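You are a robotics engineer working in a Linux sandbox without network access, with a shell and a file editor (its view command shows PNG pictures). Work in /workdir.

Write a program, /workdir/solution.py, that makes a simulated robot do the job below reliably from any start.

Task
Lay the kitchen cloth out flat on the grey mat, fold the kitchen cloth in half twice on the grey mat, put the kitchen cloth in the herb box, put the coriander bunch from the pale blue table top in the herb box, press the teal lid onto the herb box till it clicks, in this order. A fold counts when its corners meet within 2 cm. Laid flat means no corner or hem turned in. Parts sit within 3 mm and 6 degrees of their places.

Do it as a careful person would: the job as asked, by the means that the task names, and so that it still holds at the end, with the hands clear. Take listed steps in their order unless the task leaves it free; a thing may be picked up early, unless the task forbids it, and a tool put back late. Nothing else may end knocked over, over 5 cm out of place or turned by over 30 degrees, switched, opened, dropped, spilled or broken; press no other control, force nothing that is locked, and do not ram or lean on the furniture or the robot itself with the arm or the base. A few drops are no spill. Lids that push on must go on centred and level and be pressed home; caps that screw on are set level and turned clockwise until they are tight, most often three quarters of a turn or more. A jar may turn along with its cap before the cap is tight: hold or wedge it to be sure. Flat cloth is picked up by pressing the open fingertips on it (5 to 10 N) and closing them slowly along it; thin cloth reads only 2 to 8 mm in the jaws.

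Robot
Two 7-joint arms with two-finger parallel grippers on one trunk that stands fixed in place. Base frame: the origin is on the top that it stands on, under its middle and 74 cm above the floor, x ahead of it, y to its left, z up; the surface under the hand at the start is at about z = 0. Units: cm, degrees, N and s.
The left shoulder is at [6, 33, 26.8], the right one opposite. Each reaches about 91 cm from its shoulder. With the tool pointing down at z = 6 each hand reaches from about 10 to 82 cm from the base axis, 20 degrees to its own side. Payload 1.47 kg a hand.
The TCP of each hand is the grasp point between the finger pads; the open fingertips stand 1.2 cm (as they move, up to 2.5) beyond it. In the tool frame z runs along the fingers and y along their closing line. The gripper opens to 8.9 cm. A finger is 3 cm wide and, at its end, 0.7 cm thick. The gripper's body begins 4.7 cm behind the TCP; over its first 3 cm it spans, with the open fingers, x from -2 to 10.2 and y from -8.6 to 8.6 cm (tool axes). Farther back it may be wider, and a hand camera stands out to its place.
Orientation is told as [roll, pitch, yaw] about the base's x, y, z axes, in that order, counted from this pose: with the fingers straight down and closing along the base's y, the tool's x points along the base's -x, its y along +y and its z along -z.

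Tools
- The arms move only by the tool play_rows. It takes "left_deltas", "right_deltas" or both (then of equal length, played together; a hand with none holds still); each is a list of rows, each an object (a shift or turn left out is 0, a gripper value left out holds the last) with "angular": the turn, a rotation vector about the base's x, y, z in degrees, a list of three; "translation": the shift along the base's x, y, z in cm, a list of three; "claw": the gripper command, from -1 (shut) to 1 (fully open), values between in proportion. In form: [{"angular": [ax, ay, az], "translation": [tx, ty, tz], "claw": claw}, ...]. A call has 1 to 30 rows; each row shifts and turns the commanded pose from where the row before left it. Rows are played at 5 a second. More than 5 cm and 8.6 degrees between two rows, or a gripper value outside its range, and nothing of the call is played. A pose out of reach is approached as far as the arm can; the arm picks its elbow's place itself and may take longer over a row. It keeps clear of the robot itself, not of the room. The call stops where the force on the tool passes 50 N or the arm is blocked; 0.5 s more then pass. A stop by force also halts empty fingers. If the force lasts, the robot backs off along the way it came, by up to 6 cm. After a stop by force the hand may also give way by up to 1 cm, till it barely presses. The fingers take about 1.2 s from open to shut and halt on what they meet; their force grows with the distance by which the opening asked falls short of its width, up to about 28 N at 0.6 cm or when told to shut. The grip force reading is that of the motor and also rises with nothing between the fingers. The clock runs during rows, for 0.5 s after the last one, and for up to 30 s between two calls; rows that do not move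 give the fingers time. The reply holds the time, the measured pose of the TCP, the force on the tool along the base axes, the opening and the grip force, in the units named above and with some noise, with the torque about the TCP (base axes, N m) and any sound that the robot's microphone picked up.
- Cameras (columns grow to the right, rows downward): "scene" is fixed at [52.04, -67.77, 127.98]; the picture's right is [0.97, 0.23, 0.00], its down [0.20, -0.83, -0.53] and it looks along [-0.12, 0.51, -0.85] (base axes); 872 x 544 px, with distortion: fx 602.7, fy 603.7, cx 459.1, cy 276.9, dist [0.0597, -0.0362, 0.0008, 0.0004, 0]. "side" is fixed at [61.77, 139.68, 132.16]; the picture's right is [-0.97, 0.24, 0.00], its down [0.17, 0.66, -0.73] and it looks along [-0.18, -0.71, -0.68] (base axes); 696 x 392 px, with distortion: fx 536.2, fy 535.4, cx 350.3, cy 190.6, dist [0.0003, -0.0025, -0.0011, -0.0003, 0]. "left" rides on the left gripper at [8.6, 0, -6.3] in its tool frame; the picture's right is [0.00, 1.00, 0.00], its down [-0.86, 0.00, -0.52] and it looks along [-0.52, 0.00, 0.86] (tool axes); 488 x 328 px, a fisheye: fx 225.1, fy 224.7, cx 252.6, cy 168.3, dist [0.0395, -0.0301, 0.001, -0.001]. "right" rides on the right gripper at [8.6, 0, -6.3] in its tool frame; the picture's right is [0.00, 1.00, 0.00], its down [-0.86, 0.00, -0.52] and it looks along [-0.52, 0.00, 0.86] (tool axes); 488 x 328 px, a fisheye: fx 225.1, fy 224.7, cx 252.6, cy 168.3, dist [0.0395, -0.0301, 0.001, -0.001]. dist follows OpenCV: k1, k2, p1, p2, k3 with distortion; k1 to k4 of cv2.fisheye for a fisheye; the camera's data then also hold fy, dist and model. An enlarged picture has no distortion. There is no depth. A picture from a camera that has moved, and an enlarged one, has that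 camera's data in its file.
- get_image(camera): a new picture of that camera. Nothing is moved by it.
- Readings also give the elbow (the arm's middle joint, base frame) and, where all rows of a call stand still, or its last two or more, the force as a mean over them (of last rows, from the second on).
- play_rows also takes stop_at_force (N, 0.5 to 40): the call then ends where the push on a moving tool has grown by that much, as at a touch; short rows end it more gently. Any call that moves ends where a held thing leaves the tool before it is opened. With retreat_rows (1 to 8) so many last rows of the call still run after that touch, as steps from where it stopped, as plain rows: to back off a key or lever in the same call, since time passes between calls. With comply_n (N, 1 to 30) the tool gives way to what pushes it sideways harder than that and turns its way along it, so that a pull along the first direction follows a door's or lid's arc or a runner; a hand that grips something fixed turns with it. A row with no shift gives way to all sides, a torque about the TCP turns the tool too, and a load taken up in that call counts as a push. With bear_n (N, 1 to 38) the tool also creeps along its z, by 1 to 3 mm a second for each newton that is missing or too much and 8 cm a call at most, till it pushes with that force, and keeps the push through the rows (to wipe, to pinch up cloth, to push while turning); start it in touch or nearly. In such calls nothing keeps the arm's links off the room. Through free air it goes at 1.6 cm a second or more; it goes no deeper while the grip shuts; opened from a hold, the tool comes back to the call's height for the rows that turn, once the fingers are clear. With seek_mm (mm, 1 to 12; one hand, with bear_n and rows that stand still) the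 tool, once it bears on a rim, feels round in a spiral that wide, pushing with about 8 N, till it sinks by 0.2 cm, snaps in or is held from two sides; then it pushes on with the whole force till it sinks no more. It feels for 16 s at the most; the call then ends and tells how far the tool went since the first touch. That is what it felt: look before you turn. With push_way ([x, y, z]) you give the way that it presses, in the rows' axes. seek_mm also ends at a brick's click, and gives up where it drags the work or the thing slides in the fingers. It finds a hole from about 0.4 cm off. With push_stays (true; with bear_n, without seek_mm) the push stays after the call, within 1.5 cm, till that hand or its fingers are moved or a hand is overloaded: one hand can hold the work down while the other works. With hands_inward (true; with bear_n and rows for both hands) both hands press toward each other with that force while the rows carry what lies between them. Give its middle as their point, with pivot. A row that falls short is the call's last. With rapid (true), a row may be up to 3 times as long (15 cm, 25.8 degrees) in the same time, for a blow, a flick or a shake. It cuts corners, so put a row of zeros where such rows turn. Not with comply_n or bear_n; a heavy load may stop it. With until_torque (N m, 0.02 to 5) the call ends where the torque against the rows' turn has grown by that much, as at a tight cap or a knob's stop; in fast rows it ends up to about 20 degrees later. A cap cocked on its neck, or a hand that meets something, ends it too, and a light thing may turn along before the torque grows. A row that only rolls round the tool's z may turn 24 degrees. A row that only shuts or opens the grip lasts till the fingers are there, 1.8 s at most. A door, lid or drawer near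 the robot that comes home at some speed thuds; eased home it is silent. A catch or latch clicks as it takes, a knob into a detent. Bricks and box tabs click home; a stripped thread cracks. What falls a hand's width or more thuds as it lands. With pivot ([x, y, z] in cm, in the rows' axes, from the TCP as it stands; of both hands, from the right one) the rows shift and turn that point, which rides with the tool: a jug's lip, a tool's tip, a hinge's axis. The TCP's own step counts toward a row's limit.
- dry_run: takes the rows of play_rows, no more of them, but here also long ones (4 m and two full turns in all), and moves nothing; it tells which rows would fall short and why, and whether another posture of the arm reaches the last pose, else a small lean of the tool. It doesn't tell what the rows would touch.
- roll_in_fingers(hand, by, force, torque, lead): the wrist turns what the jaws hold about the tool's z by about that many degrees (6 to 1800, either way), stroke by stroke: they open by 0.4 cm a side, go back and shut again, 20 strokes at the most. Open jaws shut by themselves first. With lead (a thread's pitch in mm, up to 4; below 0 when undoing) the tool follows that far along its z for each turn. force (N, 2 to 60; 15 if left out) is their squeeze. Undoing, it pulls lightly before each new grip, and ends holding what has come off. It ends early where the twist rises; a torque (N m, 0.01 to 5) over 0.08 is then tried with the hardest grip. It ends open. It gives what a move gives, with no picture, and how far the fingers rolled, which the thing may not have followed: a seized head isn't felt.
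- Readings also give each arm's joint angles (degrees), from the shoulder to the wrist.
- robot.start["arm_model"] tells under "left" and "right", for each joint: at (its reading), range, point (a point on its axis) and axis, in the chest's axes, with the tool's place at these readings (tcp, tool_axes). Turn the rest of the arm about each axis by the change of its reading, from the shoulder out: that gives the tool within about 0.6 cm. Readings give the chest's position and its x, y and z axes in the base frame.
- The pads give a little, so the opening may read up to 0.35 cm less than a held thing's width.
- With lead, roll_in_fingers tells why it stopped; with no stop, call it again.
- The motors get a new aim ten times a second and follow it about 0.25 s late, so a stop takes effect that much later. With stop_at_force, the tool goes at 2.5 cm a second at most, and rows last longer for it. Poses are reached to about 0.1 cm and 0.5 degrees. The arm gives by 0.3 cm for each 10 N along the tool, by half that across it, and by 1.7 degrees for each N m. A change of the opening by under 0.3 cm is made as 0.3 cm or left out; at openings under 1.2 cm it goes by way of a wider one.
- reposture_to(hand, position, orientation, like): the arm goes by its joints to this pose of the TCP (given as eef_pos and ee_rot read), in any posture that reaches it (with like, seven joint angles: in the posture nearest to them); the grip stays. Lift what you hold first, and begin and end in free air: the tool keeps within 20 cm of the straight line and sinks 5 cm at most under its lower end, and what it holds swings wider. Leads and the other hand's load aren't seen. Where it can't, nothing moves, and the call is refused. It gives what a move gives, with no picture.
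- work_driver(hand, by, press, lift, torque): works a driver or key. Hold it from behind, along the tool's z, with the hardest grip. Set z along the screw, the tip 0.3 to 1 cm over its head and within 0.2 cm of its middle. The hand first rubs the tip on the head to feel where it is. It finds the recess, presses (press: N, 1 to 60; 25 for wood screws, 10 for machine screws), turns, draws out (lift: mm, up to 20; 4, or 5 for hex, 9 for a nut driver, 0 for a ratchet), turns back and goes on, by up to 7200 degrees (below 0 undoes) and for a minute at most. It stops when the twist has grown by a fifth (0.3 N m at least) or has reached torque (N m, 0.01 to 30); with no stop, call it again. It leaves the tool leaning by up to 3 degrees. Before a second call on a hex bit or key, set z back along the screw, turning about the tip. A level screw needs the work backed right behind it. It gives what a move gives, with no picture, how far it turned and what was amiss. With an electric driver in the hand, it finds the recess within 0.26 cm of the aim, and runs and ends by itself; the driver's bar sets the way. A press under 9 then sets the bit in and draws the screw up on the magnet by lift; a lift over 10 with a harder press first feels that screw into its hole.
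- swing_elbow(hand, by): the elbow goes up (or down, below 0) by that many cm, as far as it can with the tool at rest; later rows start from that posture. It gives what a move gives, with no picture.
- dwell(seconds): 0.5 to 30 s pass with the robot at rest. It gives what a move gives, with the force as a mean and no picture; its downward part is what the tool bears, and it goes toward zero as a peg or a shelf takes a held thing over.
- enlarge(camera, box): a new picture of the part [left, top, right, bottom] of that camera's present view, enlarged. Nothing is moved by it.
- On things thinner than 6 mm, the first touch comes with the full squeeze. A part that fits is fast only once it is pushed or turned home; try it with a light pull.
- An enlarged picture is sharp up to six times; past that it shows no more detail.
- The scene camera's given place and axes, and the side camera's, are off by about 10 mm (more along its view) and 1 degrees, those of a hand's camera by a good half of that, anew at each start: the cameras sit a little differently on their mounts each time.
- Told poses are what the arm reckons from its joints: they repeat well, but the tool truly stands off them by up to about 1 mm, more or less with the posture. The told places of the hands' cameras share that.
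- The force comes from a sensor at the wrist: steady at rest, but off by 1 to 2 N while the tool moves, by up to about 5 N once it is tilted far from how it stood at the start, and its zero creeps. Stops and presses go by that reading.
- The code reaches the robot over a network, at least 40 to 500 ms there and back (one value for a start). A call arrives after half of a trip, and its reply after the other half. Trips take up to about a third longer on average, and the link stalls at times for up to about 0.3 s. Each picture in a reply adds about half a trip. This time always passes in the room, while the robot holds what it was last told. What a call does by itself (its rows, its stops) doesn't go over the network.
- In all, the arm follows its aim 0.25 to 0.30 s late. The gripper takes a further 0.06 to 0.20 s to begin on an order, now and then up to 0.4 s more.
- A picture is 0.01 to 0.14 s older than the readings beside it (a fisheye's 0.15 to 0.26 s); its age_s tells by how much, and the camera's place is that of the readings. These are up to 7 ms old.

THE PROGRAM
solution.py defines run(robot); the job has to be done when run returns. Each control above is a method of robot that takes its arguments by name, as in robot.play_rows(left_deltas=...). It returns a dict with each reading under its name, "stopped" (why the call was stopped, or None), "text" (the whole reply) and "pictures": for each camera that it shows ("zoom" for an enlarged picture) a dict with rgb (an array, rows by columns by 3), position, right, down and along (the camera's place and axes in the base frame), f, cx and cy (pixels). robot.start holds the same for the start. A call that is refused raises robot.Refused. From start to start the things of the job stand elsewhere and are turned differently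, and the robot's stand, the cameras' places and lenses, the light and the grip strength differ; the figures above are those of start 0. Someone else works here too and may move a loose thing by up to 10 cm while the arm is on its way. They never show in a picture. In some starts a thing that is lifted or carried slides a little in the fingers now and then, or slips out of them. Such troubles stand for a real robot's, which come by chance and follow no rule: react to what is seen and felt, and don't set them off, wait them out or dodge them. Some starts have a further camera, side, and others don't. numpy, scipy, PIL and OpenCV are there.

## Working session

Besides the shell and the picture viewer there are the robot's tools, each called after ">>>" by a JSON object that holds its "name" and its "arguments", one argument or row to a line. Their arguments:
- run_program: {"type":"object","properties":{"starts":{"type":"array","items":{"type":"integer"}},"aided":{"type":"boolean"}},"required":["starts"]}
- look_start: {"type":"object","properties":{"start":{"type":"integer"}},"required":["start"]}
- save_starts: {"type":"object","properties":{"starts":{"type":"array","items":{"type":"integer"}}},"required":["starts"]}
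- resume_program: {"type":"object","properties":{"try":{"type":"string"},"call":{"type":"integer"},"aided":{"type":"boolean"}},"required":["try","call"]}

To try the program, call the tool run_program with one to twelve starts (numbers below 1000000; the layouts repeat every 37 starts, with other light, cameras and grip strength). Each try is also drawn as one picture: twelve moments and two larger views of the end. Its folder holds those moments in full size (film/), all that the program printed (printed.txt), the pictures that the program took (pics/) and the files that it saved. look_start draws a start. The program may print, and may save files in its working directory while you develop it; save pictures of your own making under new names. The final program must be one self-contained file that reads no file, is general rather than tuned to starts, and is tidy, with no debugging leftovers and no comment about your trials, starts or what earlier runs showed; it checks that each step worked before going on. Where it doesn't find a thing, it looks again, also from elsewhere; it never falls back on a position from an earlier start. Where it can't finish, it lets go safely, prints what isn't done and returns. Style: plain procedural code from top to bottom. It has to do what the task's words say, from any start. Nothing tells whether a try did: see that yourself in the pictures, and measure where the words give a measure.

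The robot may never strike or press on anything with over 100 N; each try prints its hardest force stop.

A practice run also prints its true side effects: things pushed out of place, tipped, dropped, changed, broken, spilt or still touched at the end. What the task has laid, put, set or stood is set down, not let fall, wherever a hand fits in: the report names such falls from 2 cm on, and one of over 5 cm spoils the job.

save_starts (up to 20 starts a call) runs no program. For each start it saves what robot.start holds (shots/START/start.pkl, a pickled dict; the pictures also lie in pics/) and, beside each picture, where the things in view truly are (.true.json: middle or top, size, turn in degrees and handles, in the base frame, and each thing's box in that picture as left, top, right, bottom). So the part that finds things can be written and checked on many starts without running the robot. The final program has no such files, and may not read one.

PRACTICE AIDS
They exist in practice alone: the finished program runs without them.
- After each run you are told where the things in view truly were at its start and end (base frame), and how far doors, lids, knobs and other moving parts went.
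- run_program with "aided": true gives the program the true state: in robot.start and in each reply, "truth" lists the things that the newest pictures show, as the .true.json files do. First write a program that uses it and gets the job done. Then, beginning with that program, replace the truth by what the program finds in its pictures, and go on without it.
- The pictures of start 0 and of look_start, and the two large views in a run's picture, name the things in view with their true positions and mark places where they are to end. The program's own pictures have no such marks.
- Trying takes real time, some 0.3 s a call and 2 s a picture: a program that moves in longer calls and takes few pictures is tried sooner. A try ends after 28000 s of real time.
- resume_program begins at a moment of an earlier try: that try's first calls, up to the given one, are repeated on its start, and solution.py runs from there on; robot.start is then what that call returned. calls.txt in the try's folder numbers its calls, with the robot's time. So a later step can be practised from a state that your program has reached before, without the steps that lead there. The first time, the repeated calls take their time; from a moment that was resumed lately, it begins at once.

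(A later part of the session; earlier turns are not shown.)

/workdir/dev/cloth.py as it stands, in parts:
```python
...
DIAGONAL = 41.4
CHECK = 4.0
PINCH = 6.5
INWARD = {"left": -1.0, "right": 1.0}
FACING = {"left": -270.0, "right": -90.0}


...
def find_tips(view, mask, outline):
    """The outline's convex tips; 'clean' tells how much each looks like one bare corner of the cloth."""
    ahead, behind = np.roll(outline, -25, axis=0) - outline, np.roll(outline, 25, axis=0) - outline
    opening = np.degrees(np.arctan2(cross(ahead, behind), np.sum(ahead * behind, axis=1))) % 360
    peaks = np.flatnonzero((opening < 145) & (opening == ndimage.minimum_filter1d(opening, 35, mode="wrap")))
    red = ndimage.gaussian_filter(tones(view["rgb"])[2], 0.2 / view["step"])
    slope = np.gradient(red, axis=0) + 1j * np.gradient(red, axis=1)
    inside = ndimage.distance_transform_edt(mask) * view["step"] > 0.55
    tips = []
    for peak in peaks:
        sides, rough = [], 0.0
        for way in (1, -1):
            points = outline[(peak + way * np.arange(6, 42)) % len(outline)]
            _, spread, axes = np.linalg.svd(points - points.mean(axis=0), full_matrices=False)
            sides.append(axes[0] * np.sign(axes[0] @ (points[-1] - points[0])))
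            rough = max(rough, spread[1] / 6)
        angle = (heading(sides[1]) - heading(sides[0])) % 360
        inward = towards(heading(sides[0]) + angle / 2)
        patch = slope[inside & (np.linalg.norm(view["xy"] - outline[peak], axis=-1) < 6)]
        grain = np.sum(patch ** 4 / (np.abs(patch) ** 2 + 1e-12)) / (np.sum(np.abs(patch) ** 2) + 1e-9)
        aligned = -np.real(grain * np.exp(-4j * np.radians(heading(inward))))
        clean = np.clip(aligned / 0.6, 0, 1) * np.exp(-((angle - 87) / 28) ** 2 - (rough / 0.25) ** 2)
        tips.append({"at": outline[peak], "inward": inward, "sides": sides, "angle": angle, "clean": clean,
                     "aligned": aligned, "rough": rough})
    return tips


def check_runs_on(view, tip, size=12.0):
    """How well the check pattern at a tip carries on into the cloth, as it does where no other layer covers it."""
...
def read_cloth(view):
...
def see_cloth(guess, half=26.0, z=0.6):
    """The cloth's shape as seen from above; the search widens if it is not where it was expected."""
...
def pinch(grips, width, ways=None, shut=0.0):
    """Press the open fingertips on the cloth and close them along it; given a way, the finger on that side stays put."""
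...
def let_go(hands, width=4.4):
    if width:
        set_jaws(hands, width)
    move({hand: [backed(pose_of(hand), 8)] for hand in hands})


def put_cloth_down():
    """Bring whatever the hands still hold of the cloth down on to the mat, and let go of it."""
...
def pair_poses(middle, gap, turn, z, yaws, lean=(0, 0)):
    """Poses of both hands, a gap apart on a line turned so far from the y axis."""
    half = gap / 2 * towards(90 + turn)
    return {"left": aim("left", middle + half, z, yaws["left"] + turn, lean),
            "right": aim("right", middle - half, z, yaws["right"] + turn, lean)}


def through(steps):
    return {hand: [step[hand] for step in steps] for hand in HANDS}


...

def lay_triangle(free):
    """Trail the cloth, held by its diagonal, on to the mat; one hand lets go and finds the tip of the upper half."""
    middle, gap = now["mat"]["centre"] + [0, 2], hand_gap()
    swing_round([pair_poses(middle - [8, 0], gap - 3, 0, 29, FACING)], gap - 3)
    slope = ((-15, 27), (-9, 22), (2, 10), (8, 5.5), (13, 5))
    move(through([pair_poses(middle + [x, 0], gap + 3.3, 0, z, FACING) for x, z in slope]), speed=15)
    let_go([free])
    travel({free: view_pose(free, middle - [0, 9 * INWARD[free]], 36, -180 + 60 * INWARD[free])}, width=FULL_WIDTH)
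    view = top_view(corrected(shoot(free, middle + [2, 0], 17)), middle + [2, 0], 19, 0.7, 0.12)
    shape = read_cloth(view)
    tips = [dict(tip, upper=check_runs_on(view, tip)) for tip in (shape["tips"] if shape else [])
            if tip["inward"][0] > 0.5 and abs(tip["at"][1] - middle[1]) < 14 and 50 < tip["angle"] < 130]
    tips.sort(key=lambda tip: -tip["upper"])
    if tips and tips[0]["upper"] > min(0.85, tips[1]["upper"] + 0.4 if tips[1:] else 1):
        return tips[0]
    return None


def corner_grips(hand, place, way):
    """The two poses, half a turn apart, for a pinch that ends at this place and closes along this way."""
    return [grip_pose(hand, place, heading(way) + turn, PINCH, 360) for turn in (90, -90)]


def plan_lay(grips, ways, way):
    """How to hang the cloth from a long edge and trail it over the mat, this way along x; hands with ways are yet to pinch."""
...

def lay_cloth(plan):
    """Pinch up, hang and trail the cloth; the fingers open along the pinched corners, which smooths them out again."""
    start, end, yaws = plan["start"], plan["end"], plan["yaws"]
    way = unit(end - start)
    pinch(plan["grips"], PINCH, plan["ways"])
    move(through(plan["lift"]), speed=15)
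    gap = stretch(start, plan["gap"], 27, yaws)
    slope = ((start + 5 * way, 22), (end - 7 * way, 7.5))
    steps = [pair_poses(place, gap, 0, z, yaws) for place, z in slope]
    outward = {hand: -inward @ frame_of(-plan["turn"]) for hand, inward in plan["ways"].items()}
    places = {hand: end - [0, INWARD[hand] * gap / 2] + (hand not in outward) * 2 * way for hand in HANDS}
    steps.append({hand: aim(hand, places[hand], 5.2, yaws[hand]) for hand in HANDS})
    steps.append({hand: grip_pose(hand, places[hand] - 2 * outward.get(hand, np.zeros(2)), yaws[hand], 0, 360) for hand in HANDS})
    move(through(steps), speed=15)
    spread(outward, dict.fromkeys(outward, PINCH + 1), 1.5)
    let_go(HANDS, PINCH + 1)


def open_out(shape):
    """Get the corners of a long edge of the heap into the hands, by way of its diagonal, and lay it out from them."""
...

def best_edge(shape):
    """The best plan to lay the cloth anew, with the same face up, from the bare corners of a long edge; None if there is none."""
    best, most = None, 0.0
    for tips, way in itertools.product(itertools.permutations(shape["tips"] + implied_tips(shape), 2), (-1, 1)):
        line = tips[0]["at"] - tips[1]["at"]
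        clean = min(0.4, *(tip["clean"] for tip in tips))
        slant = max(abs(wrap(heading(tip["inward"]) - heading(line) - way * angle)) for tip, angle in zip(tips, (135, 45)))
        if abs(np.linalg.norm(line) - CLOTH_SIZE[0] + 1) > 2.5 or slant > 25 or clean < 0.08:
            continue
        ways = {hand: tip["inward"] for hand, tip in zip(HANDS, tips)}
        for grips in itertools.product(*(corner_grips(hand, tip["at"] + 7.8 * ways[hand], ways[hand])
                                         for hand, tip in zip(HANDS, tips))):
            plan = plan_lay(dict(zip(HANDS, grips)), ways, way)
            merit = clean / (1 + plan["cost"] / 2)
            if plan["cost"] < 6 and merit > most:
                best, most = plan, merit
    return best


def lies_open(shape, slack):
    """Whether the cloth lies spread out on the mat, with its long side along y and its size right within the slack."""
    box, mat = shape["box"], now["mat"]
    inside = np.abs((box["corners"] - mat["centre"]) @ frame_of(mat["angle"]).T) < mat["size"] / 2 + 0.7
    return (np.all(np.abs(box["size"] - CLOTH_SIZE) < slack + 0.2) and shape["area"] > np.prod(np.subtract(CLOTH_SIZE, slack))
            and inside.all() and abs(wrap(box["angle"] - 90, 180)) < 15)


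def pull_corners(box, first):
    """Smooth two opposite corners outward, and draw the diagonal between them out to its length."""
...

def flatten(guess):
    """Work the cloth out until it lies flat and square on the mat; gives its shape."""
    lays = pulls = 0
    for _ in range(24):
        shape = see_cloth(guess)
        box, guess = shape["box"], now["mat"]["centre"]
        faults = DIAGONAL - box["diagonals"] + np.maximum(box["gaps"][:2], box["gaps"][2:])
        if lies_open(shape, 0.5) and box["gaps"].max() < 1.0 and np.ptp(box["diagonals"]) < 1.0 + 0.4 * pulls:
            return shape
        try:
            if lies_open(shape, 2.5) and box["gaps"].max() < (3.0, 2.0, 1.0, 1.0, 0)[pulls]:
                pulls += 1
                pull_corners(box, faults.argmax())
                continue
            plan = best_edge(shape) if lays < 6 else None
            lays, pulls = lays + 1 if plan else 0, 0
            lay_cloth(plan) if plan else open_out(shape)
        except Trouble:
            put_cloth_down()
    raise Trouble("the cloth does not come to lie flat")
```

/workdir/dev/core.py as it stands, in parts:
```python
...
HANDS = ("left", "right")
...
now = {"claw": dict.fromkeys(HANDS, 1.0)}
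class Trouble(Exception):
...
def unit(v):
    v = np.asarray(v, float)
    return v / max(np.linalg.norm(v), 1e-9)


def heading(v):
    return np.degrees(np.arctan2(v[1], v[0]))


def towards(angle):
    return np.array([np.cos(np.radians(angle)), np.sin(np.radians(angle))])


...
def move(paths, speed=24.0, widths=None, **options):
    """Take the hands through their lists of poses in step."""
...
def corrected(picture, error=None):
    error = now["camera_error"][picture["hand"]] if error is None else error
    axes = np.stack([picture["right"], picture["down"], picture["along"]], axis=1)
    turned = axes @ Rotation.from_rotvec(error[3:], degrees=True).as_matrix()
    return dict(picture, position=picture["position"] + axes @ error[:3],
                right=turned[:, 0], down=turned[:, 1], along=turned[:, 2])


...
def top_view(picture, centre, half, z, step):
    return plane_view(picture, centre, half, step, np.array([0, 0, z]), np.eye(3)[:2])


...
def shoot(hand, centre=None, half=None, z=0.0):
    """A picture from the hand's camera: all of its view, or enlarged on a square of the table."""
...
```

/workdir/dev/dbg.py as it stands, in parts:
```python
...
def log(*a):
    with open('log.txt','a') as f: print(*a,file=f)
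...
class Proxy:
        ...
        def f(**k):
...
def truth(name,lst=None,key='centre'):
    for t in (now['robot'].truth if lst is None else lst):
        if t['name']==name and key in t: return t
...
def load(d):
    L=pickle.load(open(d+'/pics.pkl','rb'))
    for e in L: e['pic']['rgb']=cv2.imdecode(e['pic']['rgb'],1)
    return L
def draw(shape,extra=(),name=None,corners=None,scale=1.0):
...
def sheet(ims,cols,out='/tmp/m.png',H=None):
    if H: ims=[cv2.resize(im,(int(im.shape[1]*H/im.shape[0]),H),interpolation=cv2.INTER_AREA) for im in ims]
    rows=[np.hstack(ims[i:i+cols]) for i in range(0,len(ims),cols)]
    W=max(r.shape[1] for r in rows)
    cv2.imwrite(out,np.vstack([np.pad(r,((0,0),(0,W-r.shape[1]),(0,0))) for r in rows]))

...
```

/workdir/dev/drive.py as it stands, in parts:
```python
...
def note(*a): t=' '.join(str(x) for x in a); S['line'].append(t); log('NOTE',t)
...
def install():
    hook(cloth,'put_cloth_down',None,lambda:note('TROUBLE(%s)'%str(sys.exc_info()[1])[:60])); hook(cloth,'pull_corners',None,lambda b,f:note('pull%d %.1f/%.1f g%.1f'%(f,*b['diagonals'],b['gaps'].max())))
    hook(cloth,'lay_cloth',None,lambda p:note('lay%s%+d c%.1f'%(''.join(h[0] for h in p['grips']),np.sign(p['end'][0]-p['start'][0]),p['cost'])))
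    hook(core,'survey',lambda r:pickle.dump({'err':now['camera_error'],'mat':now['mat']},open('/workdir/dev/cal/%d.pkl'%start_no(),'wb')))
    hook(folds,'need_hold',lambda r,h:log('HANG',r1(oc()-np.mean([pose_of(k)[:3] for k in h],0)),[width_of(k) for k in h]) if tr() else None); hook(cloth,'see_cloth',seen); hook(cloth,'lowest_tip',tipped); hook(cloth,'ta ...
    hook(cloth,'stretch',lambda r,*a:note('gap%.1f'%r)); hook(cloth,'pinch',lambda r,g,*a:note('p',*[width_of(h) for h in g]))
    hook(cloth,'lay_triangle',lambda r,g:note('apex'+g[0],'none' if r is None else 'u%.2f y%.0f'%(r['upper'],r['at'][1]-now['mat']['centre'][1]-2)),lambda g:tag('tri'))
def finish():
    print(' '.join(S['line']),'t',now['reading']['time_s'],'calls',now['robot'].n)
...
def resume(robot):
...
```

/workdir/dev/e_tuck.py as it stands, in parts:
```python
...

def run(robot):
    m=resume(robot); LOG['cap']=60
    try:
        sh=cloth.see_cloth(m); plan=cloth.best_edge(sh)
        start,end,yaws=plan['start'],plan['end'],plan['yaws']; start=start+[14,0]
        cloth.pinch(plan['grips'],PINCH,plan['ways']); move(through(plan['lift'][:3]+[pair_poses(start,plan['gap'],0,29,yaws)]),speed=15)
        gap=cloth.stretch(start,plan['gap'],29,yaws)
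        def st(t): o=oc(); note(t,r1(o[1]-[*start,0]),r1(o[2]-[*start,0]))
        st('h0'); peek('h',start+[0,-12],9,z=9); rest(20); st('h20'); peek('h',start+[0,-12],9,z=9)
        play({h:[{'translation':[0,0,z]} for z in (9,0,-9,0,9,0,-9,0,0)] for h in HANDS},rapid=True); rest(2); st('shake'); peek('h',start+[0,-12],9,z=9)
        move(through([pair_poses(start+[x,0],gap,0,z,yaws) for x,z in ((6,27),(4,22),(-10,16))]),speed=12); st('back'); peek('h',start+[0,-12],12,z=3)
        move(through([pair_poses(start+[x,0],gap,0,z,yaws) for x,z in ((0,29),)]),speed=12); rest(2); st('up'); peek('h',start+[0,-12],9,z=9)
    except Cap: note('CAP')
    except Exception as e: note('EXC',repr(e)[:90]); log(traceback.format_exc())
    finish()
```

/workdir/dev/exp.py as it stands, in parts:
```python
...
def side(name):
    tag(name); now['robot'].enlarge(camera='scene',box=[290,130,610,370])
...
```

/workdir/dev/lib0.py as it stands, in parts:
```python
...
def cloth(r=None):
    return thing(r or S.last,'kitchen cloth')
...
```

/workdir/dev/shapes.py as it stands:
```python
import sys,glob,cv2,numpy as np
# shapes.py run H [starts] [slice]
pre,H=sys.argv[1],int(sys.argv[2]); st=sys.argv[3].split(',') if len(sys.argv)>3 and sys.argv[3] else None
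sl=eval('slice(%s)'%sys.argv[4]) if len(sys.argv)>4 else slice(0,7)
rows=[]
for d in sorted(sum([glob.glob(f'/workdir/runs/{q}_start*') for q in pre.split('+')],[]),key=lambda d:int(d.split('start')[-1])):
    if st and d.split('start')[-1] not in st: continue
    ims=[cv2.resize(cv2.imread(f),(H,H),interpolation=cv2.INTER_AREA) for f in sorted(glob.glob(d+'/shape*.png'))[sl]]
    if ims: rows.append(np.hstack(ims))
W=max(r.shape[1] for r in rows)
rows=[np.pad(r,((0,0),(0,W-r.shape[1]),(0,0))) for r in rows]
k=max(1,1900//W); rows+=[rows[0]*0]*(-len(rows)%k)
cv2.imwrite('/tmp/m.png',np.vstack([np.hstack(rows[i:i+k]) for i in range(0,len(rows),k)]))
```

View /tmp/m.png

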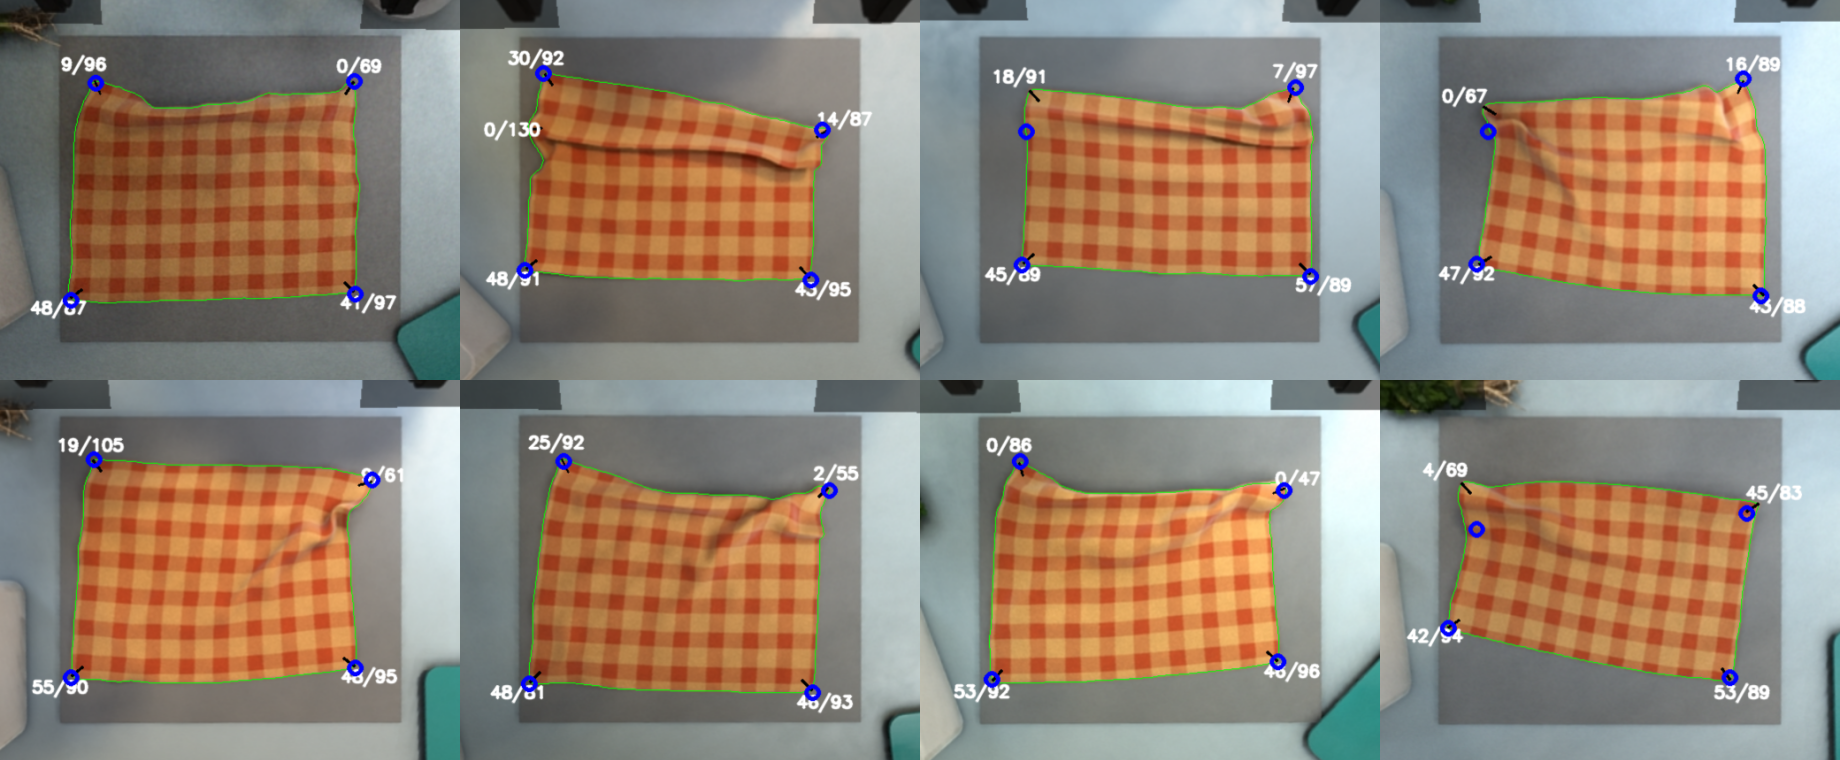

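```bash
cd /workdir/dev; python3 - <<'EOF'
s=open('e_tuck.py').read()
s=s[:s.index('def run')]+'''
def run(robot):
    m=resume(robot); LOG['cap']=62
    try:
        sh=cloth.see_cloth(m); plan=cloth.best_edge(sh)
        plan=cloth.plan_lay(plan['grips'],plan['ways'],-1)
        start,end,yaws=plan['start'],plan['end'],plan['yaws']; way=unit(end-start)
        cloth.pinch(plan['grips'],PINCH,plan['ways']); move(through(plan['lift']),speed=15)
        gap=plan['gap']+.5
        move(through([pair_poses(p,gap,0,z,yaws) for p,z in ((start,27),(start+5*way,22),(end-7*way,7.5),(end,4.5))]),speed=15)
        let_go(HANDS,3)
        cloth.flatten(m); note('FLAT')
    except Cap: note('CAP')
    except Exception as e: note('EXC',repr(e)[:90]); log(traceback.format_exc())
    finish()
'''
open('e_tuck.py','w').write(s)
EOF
cp e_tuck.py ../solution.py
```

```text
(no output)
```

>>> {"name": "resume_program", "arguments": {
  "try": "125_start16",
  "call": 134,
  "aided": true
}}

```text
start 16: the program ran to its end; ended at 417 s after 53 calls; force stops 0; side effects: none; picture: runs/133_start16/film.png
truly, at the start (base frame, cm): kitchen cloth middle [23.9, 46.5, 2.0], its own corners [[23.9, 36.9, 0.3], [31.3, 41.9, 0.1], [23.3, 55.9, 0.1], [15.0, 42.9, 0.1]], 25% lying open; grey mat top [31.4, 13.0, 0.3], turned -90.0 degrees; herb box top [39.2, -21.9, 0.4], turned -77.0 degrees; coriander bunch middle [13.1, -15.1, 1.7], turned 88.0 degrees; herb box middle [39.2, -21.9, 3.5], turned -77.0 degrees; herb box lid middle [53.2, 44.6, 1.8], turned 29.0 degrees; rack post middle [35.4, -40.0, 10.1], turned -90.0 degrees; rack post middle [29.4, -40.0, 10.1], turned -90.0 degrees
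truly, at the end (base frame, cm): kitchen cloth middle [34.3, 14.5, 0.5], its own corners [[21.1, -1.3, 0.4], [46.7, -1.7, 1.1], [47.2, 30.5, 0.4], [21.9, 31.1, 0.4]], 98% lying open; grey mat top [31.4, 13.0, 0.3], turned -90.0 degrees; herb box top [39.2, -21.9, 0.4], turned -77.0 degrees; coriander bunch middle [13.1, -15.1, 1.7], turned 88.0 degrees; herb box middle [39.2, -21.9, 3.5], turned -77.0 degrees; herb box lid middle [53.2, 44.6, 1.8], turned 29.0 degrees; rack post middle [35.4, -40.0, 10.1], turned -90.0 degrees; rack post middle [29.4, -40.0, 10.1], turned -90.0 degrees; rack post middle [23.4, -40.0, 10.1], turned -90.0 degrees; rack post middle [17.4, -40.0, 10.1], turned -90.0 degrees; post holder middle [26.4, -40.0, 1.8], turned -90.0 degrees; yellow basket middle [28.4, -54.5, 3.1], turned 0.0 degrees
[0.98] p 0.28 0.84 [0.66] laylr+1 c0.0 p 0.52 0.24 gap21.3 [0.96] pull0 40.3/41.9 g1.8 [0.98] pull0 40.8/41.6 g1.1 [0.96] pull1 42.0/39.5 g0.5 [0.98] FLAT t 416.6 calls 51
```

```bash
cd /workdir/dev; python3 shapes.py 133 380; grep HANG ../runs/133*/log.txt
```

```text
HANG [[0.6, -11.4, -2.5], [-17.6, -12.4, -2.5], [-19.2, 17.1, -2.0], [1.6, 11.3, -2.5]] [0.28, 0.84]
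HANG [[-6.7, -12.9, -2.2], [2.2, -10.1, -2.5], [-0.2, 10.9, -2.6], [-8.0, 10.6, -2.4]] [0.52, 0.24]
HANG [[-1.7, -16.3, -19.4], [1.1, -10.7, -2.8], [0.9, 10.4, -3.6], [-2.2, 14.1, -20.5]] [0.28, 0.24]
HANG [[-4.2, -16.2, -19.4], [1.0, -11.0, -2.8], [0.9, 10.8, -3.5], [-2.1, 14.2, -20.3]] [0.28, 0.24]
HANG [[-3.3, -16.4, -19.5], [1.1, -11.5, -2.8], [0.9, 11.3, -3.6], [-2.1, 14.2, -20.4]] [0.28, 0.24]
HANG [[-3.5, -16.6, -19.6], [1.1, -11.9, -2.8], [1.5, 11.8, -3.4], [-2.2, 14.2, -20.6]] [0.36, 0.24]
```

View /tmp/m.png

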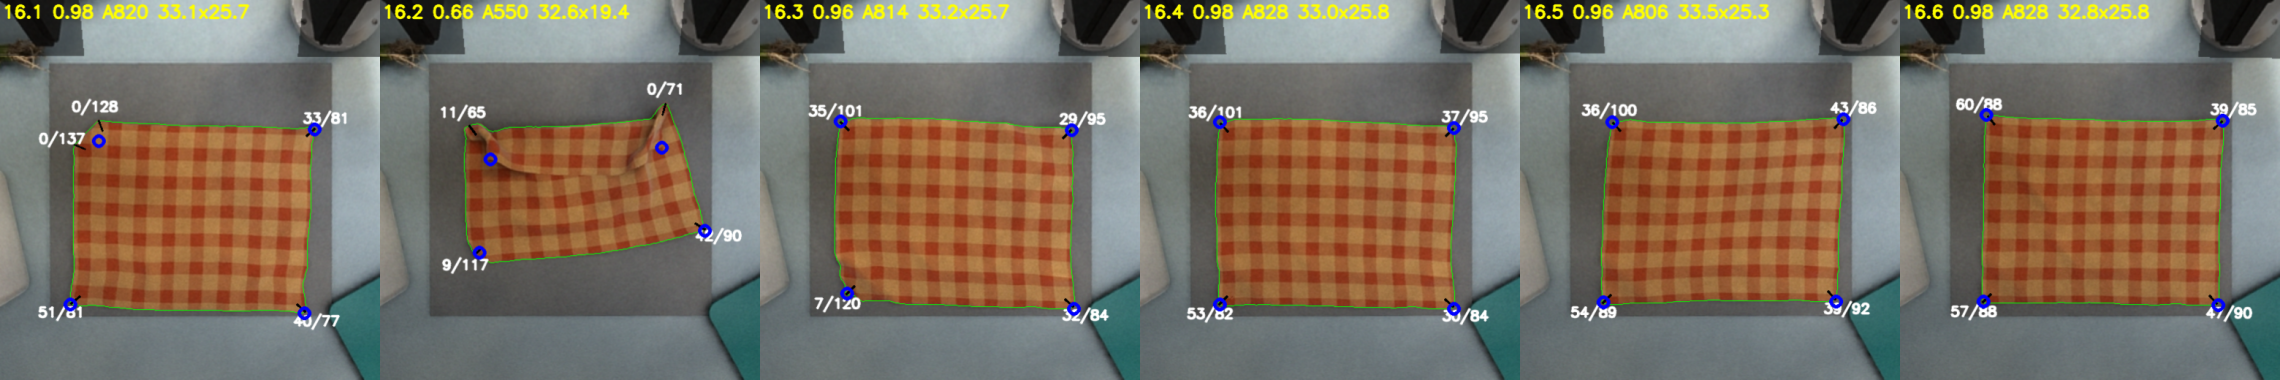

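```bash
cd /workdir/dev; cat > apex.py <<'EOF'
import sys; sys.path.insert(0,'/workdir/dev')
from drive import *
import glob
ims=[]
for d in sorted(sum([glob.glob(f'/workdir/runs/{q}_start*') for q in sys.argv[1].split('+')],[])):
    s=int(d.split('start')[-1]); N=[l[5:].strip() for l in open(d+'/log.txt') if l.startswith('NOTE apex')]
    E=[e for e in load(d) if e['tag']=='tri' and e['pic'].get('model')!='fisheye']
    calls=[];n=0
    for l in open(d+'/log.txt'):
        if l[:1].isdigit(): n=int(l.split()[0])
        if l.startswith('NOTE apex'): calls.append(n)
    for n,t in zip(calls,N):
        if len(sys.argv)>2 and 'none' not in t: continue
        e=[e for e in E if e['n']==n][0]; now['camera_error']=e['err']; mid=pickle.load(open(f'cal/{s}.pkl','rb'))['mat']['centre']+[0,2]
        view=top_view(corrected(dict(e['pic'],hand=e['camera'])),mid+[2,0],19,.7,.12); sh=read_cloth(view)
        c=truth('kitchen cloth',e['truth']); im=draw(sh,(),f'{s} {t}',c['own_corners'])
        print(s,t,[(round(x['angle']),round(x['inward'][0],2),round(check_runs_on(view,x),2)) for x in sh['tips'] if x['inward'][0]>0.2])
        ims.append(im)
sheet(ims,5,H=380)
EOF
python3 apex.py 125 none
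```

```text
1 apexr none [(137, np.float64(0.85), np.float64(-0.01)), (96, np.float64(0.99), np.float64(0.53))]
1 apexr none [(98, np.float64(1.0), np.float64(0.65)), (133, np.float64(0.84), np.float64(0.16))]
1 apexr none [(143, np.float64(0.83), np.float64(-0.02)), (97, np.float64(0.99), np.float64(0.53))]
15 apexl none [(103, np.float64(0.99), np.float64(0.58)), (95, np.float64(0.98), np.float64(0.85))]
2 apexl none [(92, np.float64(1.0), np.float64(0.16)), (156, np.float64(0.81), np.float64(-0.06))]
```

View /tmp/m.png

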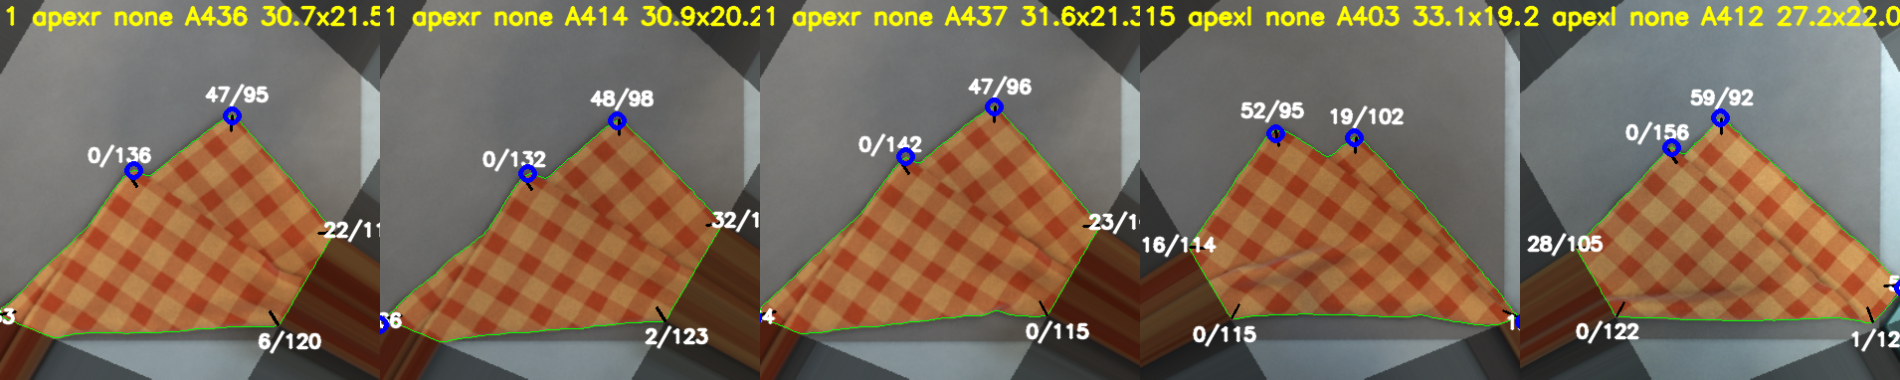

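```bash
cd /workdir/dev; python3 - <<'EOF'
s=open('cloth.py').read()
a=s.index('    view = top_view(corrected(shoot(free, middle + [2, 0], 17))'); b=s.index('def corner_grips')
s=s[:a]+'''    return upper_tip(top_view(corrected(shoot(free, middle + [2, 0], 17)), middle + [2, 0], 19, 0.7, 0.12), middle)


'''+s[b:]
s=s.replace('''def lay_triangle(free):''','''def upper_tip(view, middle):
    """The tip of the upper half of a cloth that lies folded on its diagonal; a blunt tip is squared up on either side."""
    shape, tips = read_cloth(view), []
    for tip in shape["tips"] if shape else []:
        ways = [tip["inward"]] if 50 < tip["angle"] < 130 else []
        if tip["angle"] > 105:
            ways += [towards(heading(side) + turn) for side, turn in zip(tip["sides"], (45, -45))]
        tips += [dict(tip, inward=way) for way in ways if way[0] > 0.7 and abs(tip["at"][1] - middle[1]) < 14]
    tips = [dict(tip, upper=check_runs_on(view, tip)) for tip in tips]
    return max((tip for tip in tips if tip["upper"] > 0.68), key=lambda tip: tip["upper"] + 0.2 * tip["clean"], default=None)


def lay_triangle(free):''')
s=s.replace('''    peaks = np.flatnonzero((opening < 145)''','''    peaks = np.flatnonzero((opening < 145)''')
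s=s.replace('''def lay_cloth(plan):
    """Pinch up, hang and trail the cloth; the fingers open along the pinched corners, which smooths them out again."""''','''def lay_cloth(plan, flip=False):
    """Pinch up, hang and trail the cloth; with the same face up, the fingers smooth the pinched corners out as they open."""''')
s=s.replace('''    outward = {hand: -inward @''','''    if flip:
        move(through([*steps, pair_poses(end, gap, 0, 4.5, yaws)]), speed=15)
        return let_go(HANDS, 3.0)
    outward = {hand: -inward @''')
s=s.replace('''def best_edge(shape):
    """The best plan to lay the cloth anew, with the same face up, from the bare corners of a long edge; None if there is none."""''','''def best_edge(shape, flip):
    """The best plan to lay the cloth anew, turned over or not, from the bare corners of a long edge; None if there is none."""''')
s=s.replace("plan = plan_lay(dict(zip(HANDS, grips)), ways, way)","plan = plan_lay(dict(zip(HANDS, grips)), ways, -way if flip else way)")
a=s.index('def flatten(guess):')
s=s[:a]+'''def flatten(guess):
    """Work the cloth out until it lies flat and square on the mat; a corner that stays turned under is brought to the top."""
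    lays, pulled = 0, []
    while now["reading"]["time_s"] < PATIENCE:
        shape = see_cloth(guess)
        box, guess = shape["box"], now["mat"]["centre"]
        tuck, nearly = box["gaps"].max(), lies_open(shape, 2.5)
        faults = DIAGONAL - box["diagonals"] + np.maximum(box["gaps"][:2], box["gaps"][2:])
        if lies_open(shape, 0.5) and tuck < TUCK and np.ptp(box["diagonals"]) < 1.0 + 0.4 * len(pulled):
            return shape
        try:
            if nearly and len(pulled) < 4 and tuck < max(TUCK, pulled[-1] - 0.25 if pulled else 3.0):
                pulled.append(tuck)
                pull_corners(box, faults.argmax() if tuck < TUCK else box["gaps"].argmax() % 2)
                continue
            flip = nearly and tuck >= TUCK and (bool(pulled) or lays % 2 == 0)
            plan = best_edge(shape, flip) if lays < 7 else None
            lays, pulled = lays + 1 if plan else 0, []
            lay_cloth(plan, flip) if plan else open_out(shape)
        except Trouble:
            put_cloth_down()
    raise Trouble("the cloth does not come to lie flat")
'''
s=s.replace('PINCH = 6.5\n','PINCH = 6.5\nTUCK = 0.95\nPATIENCE = 1300\n')
s=s.replace("flip = nearly and tuck >= TUCK and (bool(pulled) or lays % 2 == 0)","flip = nearly and tuck >= TUCK and (len(pulled) > 0 or lays > 2)")
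open('cloth.py','w').write(s)
s=open('drive.py').read()
s=s.replace("lambda p:note('lay%s%+d c%.1f'%(''.join","lambda p,f=False:note('lay%s%+d c%.1f'%('FLIP'*int(f)+''.join")
open('drive.py','w').write(s)
s=open('apex.py').read()
s=s.replace("        print(s,t,","        u=cloth.upper_tip(view,mid)\n        if u is not None: o=view['xy'][0,0]; f=lambda p:tuple(((p-o)/.1)[::-1].astype(int).tolist()); cv2.arrowedLine(im,f(u['at']),f(u['at']+6*u['inward']),(255,0,255),3); cv2.putText(im,'%.2f'%u['upper'],(3,370),0,1,(255,0,255),2)\n        if 0: print(s,t,").replace("sheet(ims,5,H=380)","sheet(ims,9,H=210)")
open('apex.py','w').write(s)
EOF
python3 apex.py 125; for s in 0 3 5 8 19; do grep -E "^NOTE (STRIP|Q@|BOX)" ../runs/125_start$s/log.txt | cut -c6-; done
```

```text
STRIP@110 [[0.2, -0.3, 0.1], [0.0, -0.3, 0.2]] [32.9, 12.9]
Q@121 spread 1.6 1.6 [[0.3, -0.0, 0.3], [0.0, -0.2, 0.1], [0.3, -0.4, -0.1], [-0.8, 0.7, -0.4]] [15.6, 12.8] 3.5
BOX spread 2.5 2.4 [[-0.4, -0.8, 0.3], [-0.2, -0.8, 0.1], [0.2, 0.0, -0.2], [0.4, 1.5, -0.2]] 4.5 [0.0, 0.0]
STRIP@112 [[0.0, 0.0, -0.8], [0.0, 0.1, -0.2]] [32.7, 13.0]
Q@123 spread 2.5 2.4 [[-0.3, -0.3, -0.3], [-1.3, 0.4, 0.5], [1.1, 0.1, -0.2], [0.7, -0.3, -0.1]] [15.9, 13.5] 2.7
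STRIP@167 [[0.2, -0.6, -0.4], [0.0, -0.5, -0.8]] [32.7, 12.9]
Q@178 spread 1.2 1.1 [[0.5, -0.5, 0.0], [-0.2, 0.2, 0.4], [-0.4, 0.2, -0.3], [0.0, 0.0, -0.2]] [16.7, 13.0] 2.8
BOX spread 3.0 2.0 [[0.1, 1.1, -0.6], [0.9, -0.8, 1.6], [-0.4, -0.2, -0.6], [-0.6, -0.1, -0.4]] 3.6 [0.0, 0.0]
STRIP@139 [[-0.2, -0.8, -0.9], [0.1, -0.3, -0.1]] [32.7, 12.8]
Q@150 spread 1.7 1.3 [[0.6, -0.7, -0.2], [0.0, 0.4, 0.9], [-0.4, 0.1, -0.5], [-0.3, 0.1, -0.3]] [15.8, 12.9] 2.8
BOX spread 2.8 2.6 [[0.6, -0.9, -0.2], [1.0, -0.1, 1.0], [-1.2, 1.0, -0.4], [-0.4, -0.1, -0.4]] 4.0 [0.0, 0.0]
STRIP@173 [[0.0, 0.7, 0.2], [-0.1, 0.3, 0.1]] [33.0, 13.1]
Q@184 spread 1.4 1.4 [[-0.3, 0.3, -0.1], [0.3, 0.4, 0.0], [0.5, -0.8, 0.1], [-0.6, 0.0, 0.0]] [16.6, 13.2] 3.5
BOX spread 3.3 3.3 [[-0.3, 1.4, -0.1], [0.3, 0.9, 0.1], [0.5, -1.8, -0.1], [-0.4, -0.5, -0.1]] 4.1 [0.0, 0.0]
```

View /tmp/m.png

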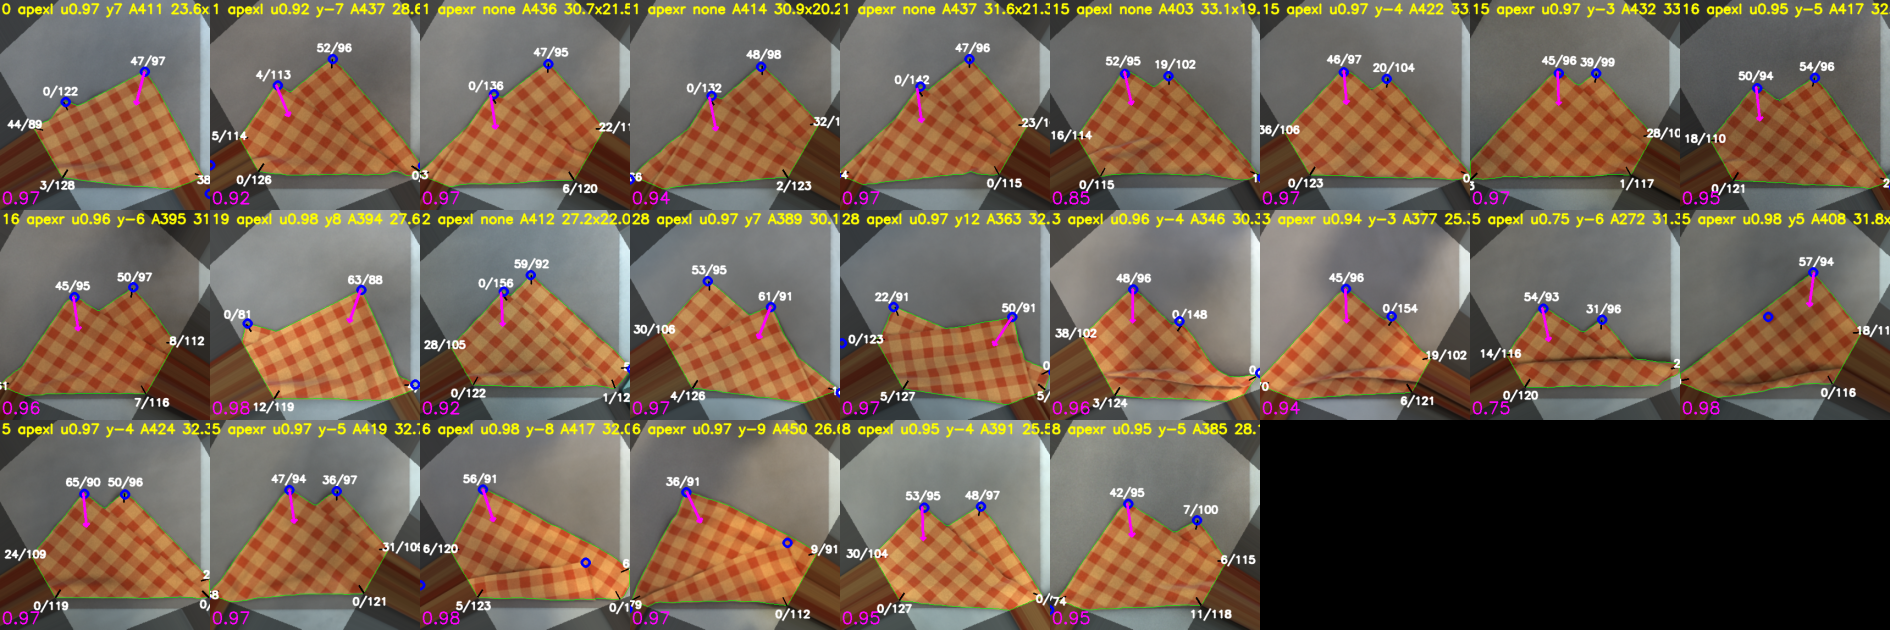

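```bash
cd /workdir/runs; python3 - <<'EOF'
import re,numpy as np
for s in (0,3,5,8,19):
    L=open(f'/workdir/runs/125_start{s}/log.txt').read().split('\n')
    i=[i for i,l in enumerate(L) if l.startswith('NOTE STRIP')][0]; last=None; print('start',s)
    for l in L[i:]:
        if l[:1].isdigit(): n=l.split()[0]; h=''
        if re.match(r'\s+[lr] n',l): h=l.strip()[0]+' '+' '.join(re.findall(r'\[.*?\]',l)[:2])+' '+re.search(r' w[\d.]+',l).group()
        if l.strip().startswith('cloth'):
            c=np.array(eval(l[l.index('[['):l.index(']]')+2]))
            if last is None or np.abs(c-last).max()>0.6:
                if np.ptp(c[:,1])<12: print(' ',n,h,' '.join('%.1f,%.1f,%.1f'%tuple(p) for p in c-c.mean(0)),'z%.1f'%c[:,2].mean())
            last=c
EOF
cd ../dev; python3 show.py 125 quarter,box 5 300 0,3,5,8,19
```

```text
start 0
  115 l [42.1, -6.6, 20.5] [32, 22, -167]  w0.47 0.2,-0.7,0.4 0.0,-0.7,0.1 0.1,0.3,-0.6 -0.5,1.1,0.1 z3.0
  117 l [42.5, 25.8, 3.2] [53, 15, -160]  w0.47 0.4,-0.1,0.3 0.1,-0.2,0.2 0.3,-0.5,-0.0 -0.7,0.8,-0.3 z0.7
  128 r [42.6, 18.4, 2.8] [-1, 1, -150]  w3.12 0.4,0.0,0.3 0.1,-0.2,0.1 0.4,-0.3,0.0 -0.8,0.4,-0.5 z0.9
  129 r [47.1, -34.5, 19.0] [1, -1, -172]  w0.61 -0.7,-0.8,1.2 -0.5,-0.5,0.7 0.1,0.4,-0.5 1.1,1.0,-1.2 z8.8
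  131 r [46.3, -27.1, 4.5] [0, 0, -172]  w0.61 -0.4,-0.8,0.2 -0.2,-0.8,0.1 0.2,0.0,-0.2 0.4,1.5,-0.2 z0.7
start 3
  117 l [42.2, -6.9, 20.4] [32, 21, -167]  w0.49 -0.4,0.0,-0.1 -1.6,-0.6,0.9 1.0,0.4,-0.4 0.9,0.2,-0.6 z3.0
  119 l [42.5, 25.6, 3.2] [53, 16, -160]  w0.49 -0.3,-0.2,-0.3 -1.3,0.4,0.5 1.1,0.2,-0.2 0.7,-0.3,-0.1 z0.7
  130 r [41.5, 18.4, 2.5] [-2, 0, -156]  w5.51 -0.4,-0.2,-0.2 -1.4,0.3,0.5 1.0,0.2,-0.2 0.7,-0.2,-0.1 z0.7
start 5
  172 l [42.1, -6.8, 20.5] [32, 21, -167]  w0.41 0.4,-1.0,-0.4 -0.4,-1.5,0.4 -0.1,1.9,-0.1 0.1,0.7,0.0 z3.1
  173  0.4,-0.9,-0.5 -0.3,-1.7,0.3 -0.2,1.9,0.0 0.1,0.7,0.1 z3.1
  174 l [42.5, 25.7, 3.2] [53, 16, -160]  w0.41 0.5,-0.4,0.0 -0.2,0.2,0.4 -0.4,0.2,-0.3 0.1,0.1,-0.2 z0.7
  186 r [57.1, -27.4, 18.9] [1, -1, -75]  w0.59 -0.1,0.6,-0.7 1.6,-0.4,2.4 -0.8,0.2,-1.1 -0.8,-0.3,-0.4 z7.1
  188 r [50.5, -28.7, 4.6] [0, 0, -75]  w0.59 0.2,1.1,-0.7 0.6,-0.9,2.0 -0.4,-0.1,-0.7 -0.3,-0.0,-0.6 z1.2
start 8
  144 l [42.2, -6.8, 20.5] [32, 21, -167]  w0.44 0.7,-0.9,-0.4 0.2,-1.7,0.8 -0.5,1.3,-0.4 -0.3,1.2,-0.1 z3.2
  145  0.8,-0.6,-0.5 0.2,-1.6,0.7 -0.5,1.3,-0.3 -0.4,1.0,0.0 z3.2
  146 l [42.5, 25.7, 3.3] [53, 16, -160]  w0.44 0.6,-0.6,-0.2 0.0,0.4,0.9 -0.4,0.1,-0.5 -0.3,0.1,-0.3 z0.9
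  157 r [42.4, 17.9, 2.8] [0, 1, -153]  w2.32 0.6,-0.5,-0.1 0.0,0.4,0.8 -0.4,0.1,-0.5 -0.4,0.1,-0.3 z0.9
  158 r [52.4, -33.2, 19.2] [0, -1, -160]  w0.72 0.3,0.1,-0.8 2.1,-2.0,1.4 -1.3,1.5,-0.4 -1.1,0.5,-0.1 z8.5
  160 r [50.4, -26.3, 4.5] [0, 0, -160]  w0.72 0.5,-0.9,-0.2 1.2,-0.1,0.9 -1.4,1.1,-0.4 -0.5,-0.0,-0.4 z0.9
start 19
  178 l [42.2, -16.8, 20.3] [32, 21, -167]  w0.47 0.0,1.6,-0.6 0.3,0.5,0.1 0.3,-0.7,-0.3 -0.6,-1.4,0.6 z3.2
  180 l [42.4, 15.6, 3.2] [53, 16, -160]  w0.47 -0.2,0.3,-0.1 0.4,0.4,-0.0 0.5,-0.7,0.1 -0.5,0.0,0.1 z0.5
  191 r [41.6, 8.6, 3.1] [0, 1, -158]  w1.52 -0.2,0.2,-0.1 0.3,0.4,0.0 0.5,-0.8,0.1 -0.6,0.0,0.0 z0.5
  192 r [44.0, -43.8, 19.1] [0, 0, -173]  w0.68 0.2,1.3,-0.5 0.8,-0.0,0.4 0.4,-0.8,-1.2 -1.3,-0.4,1.2 z7.8
  194 r [43.4, -36.5, 4.5] [0, 0, -173]  w0.68 -0.5,1.5,-0.0 0.2,1.1,0.1 0.5,-1.6,-0.0 -0.4,-0.8,-0.0 z0.5
```

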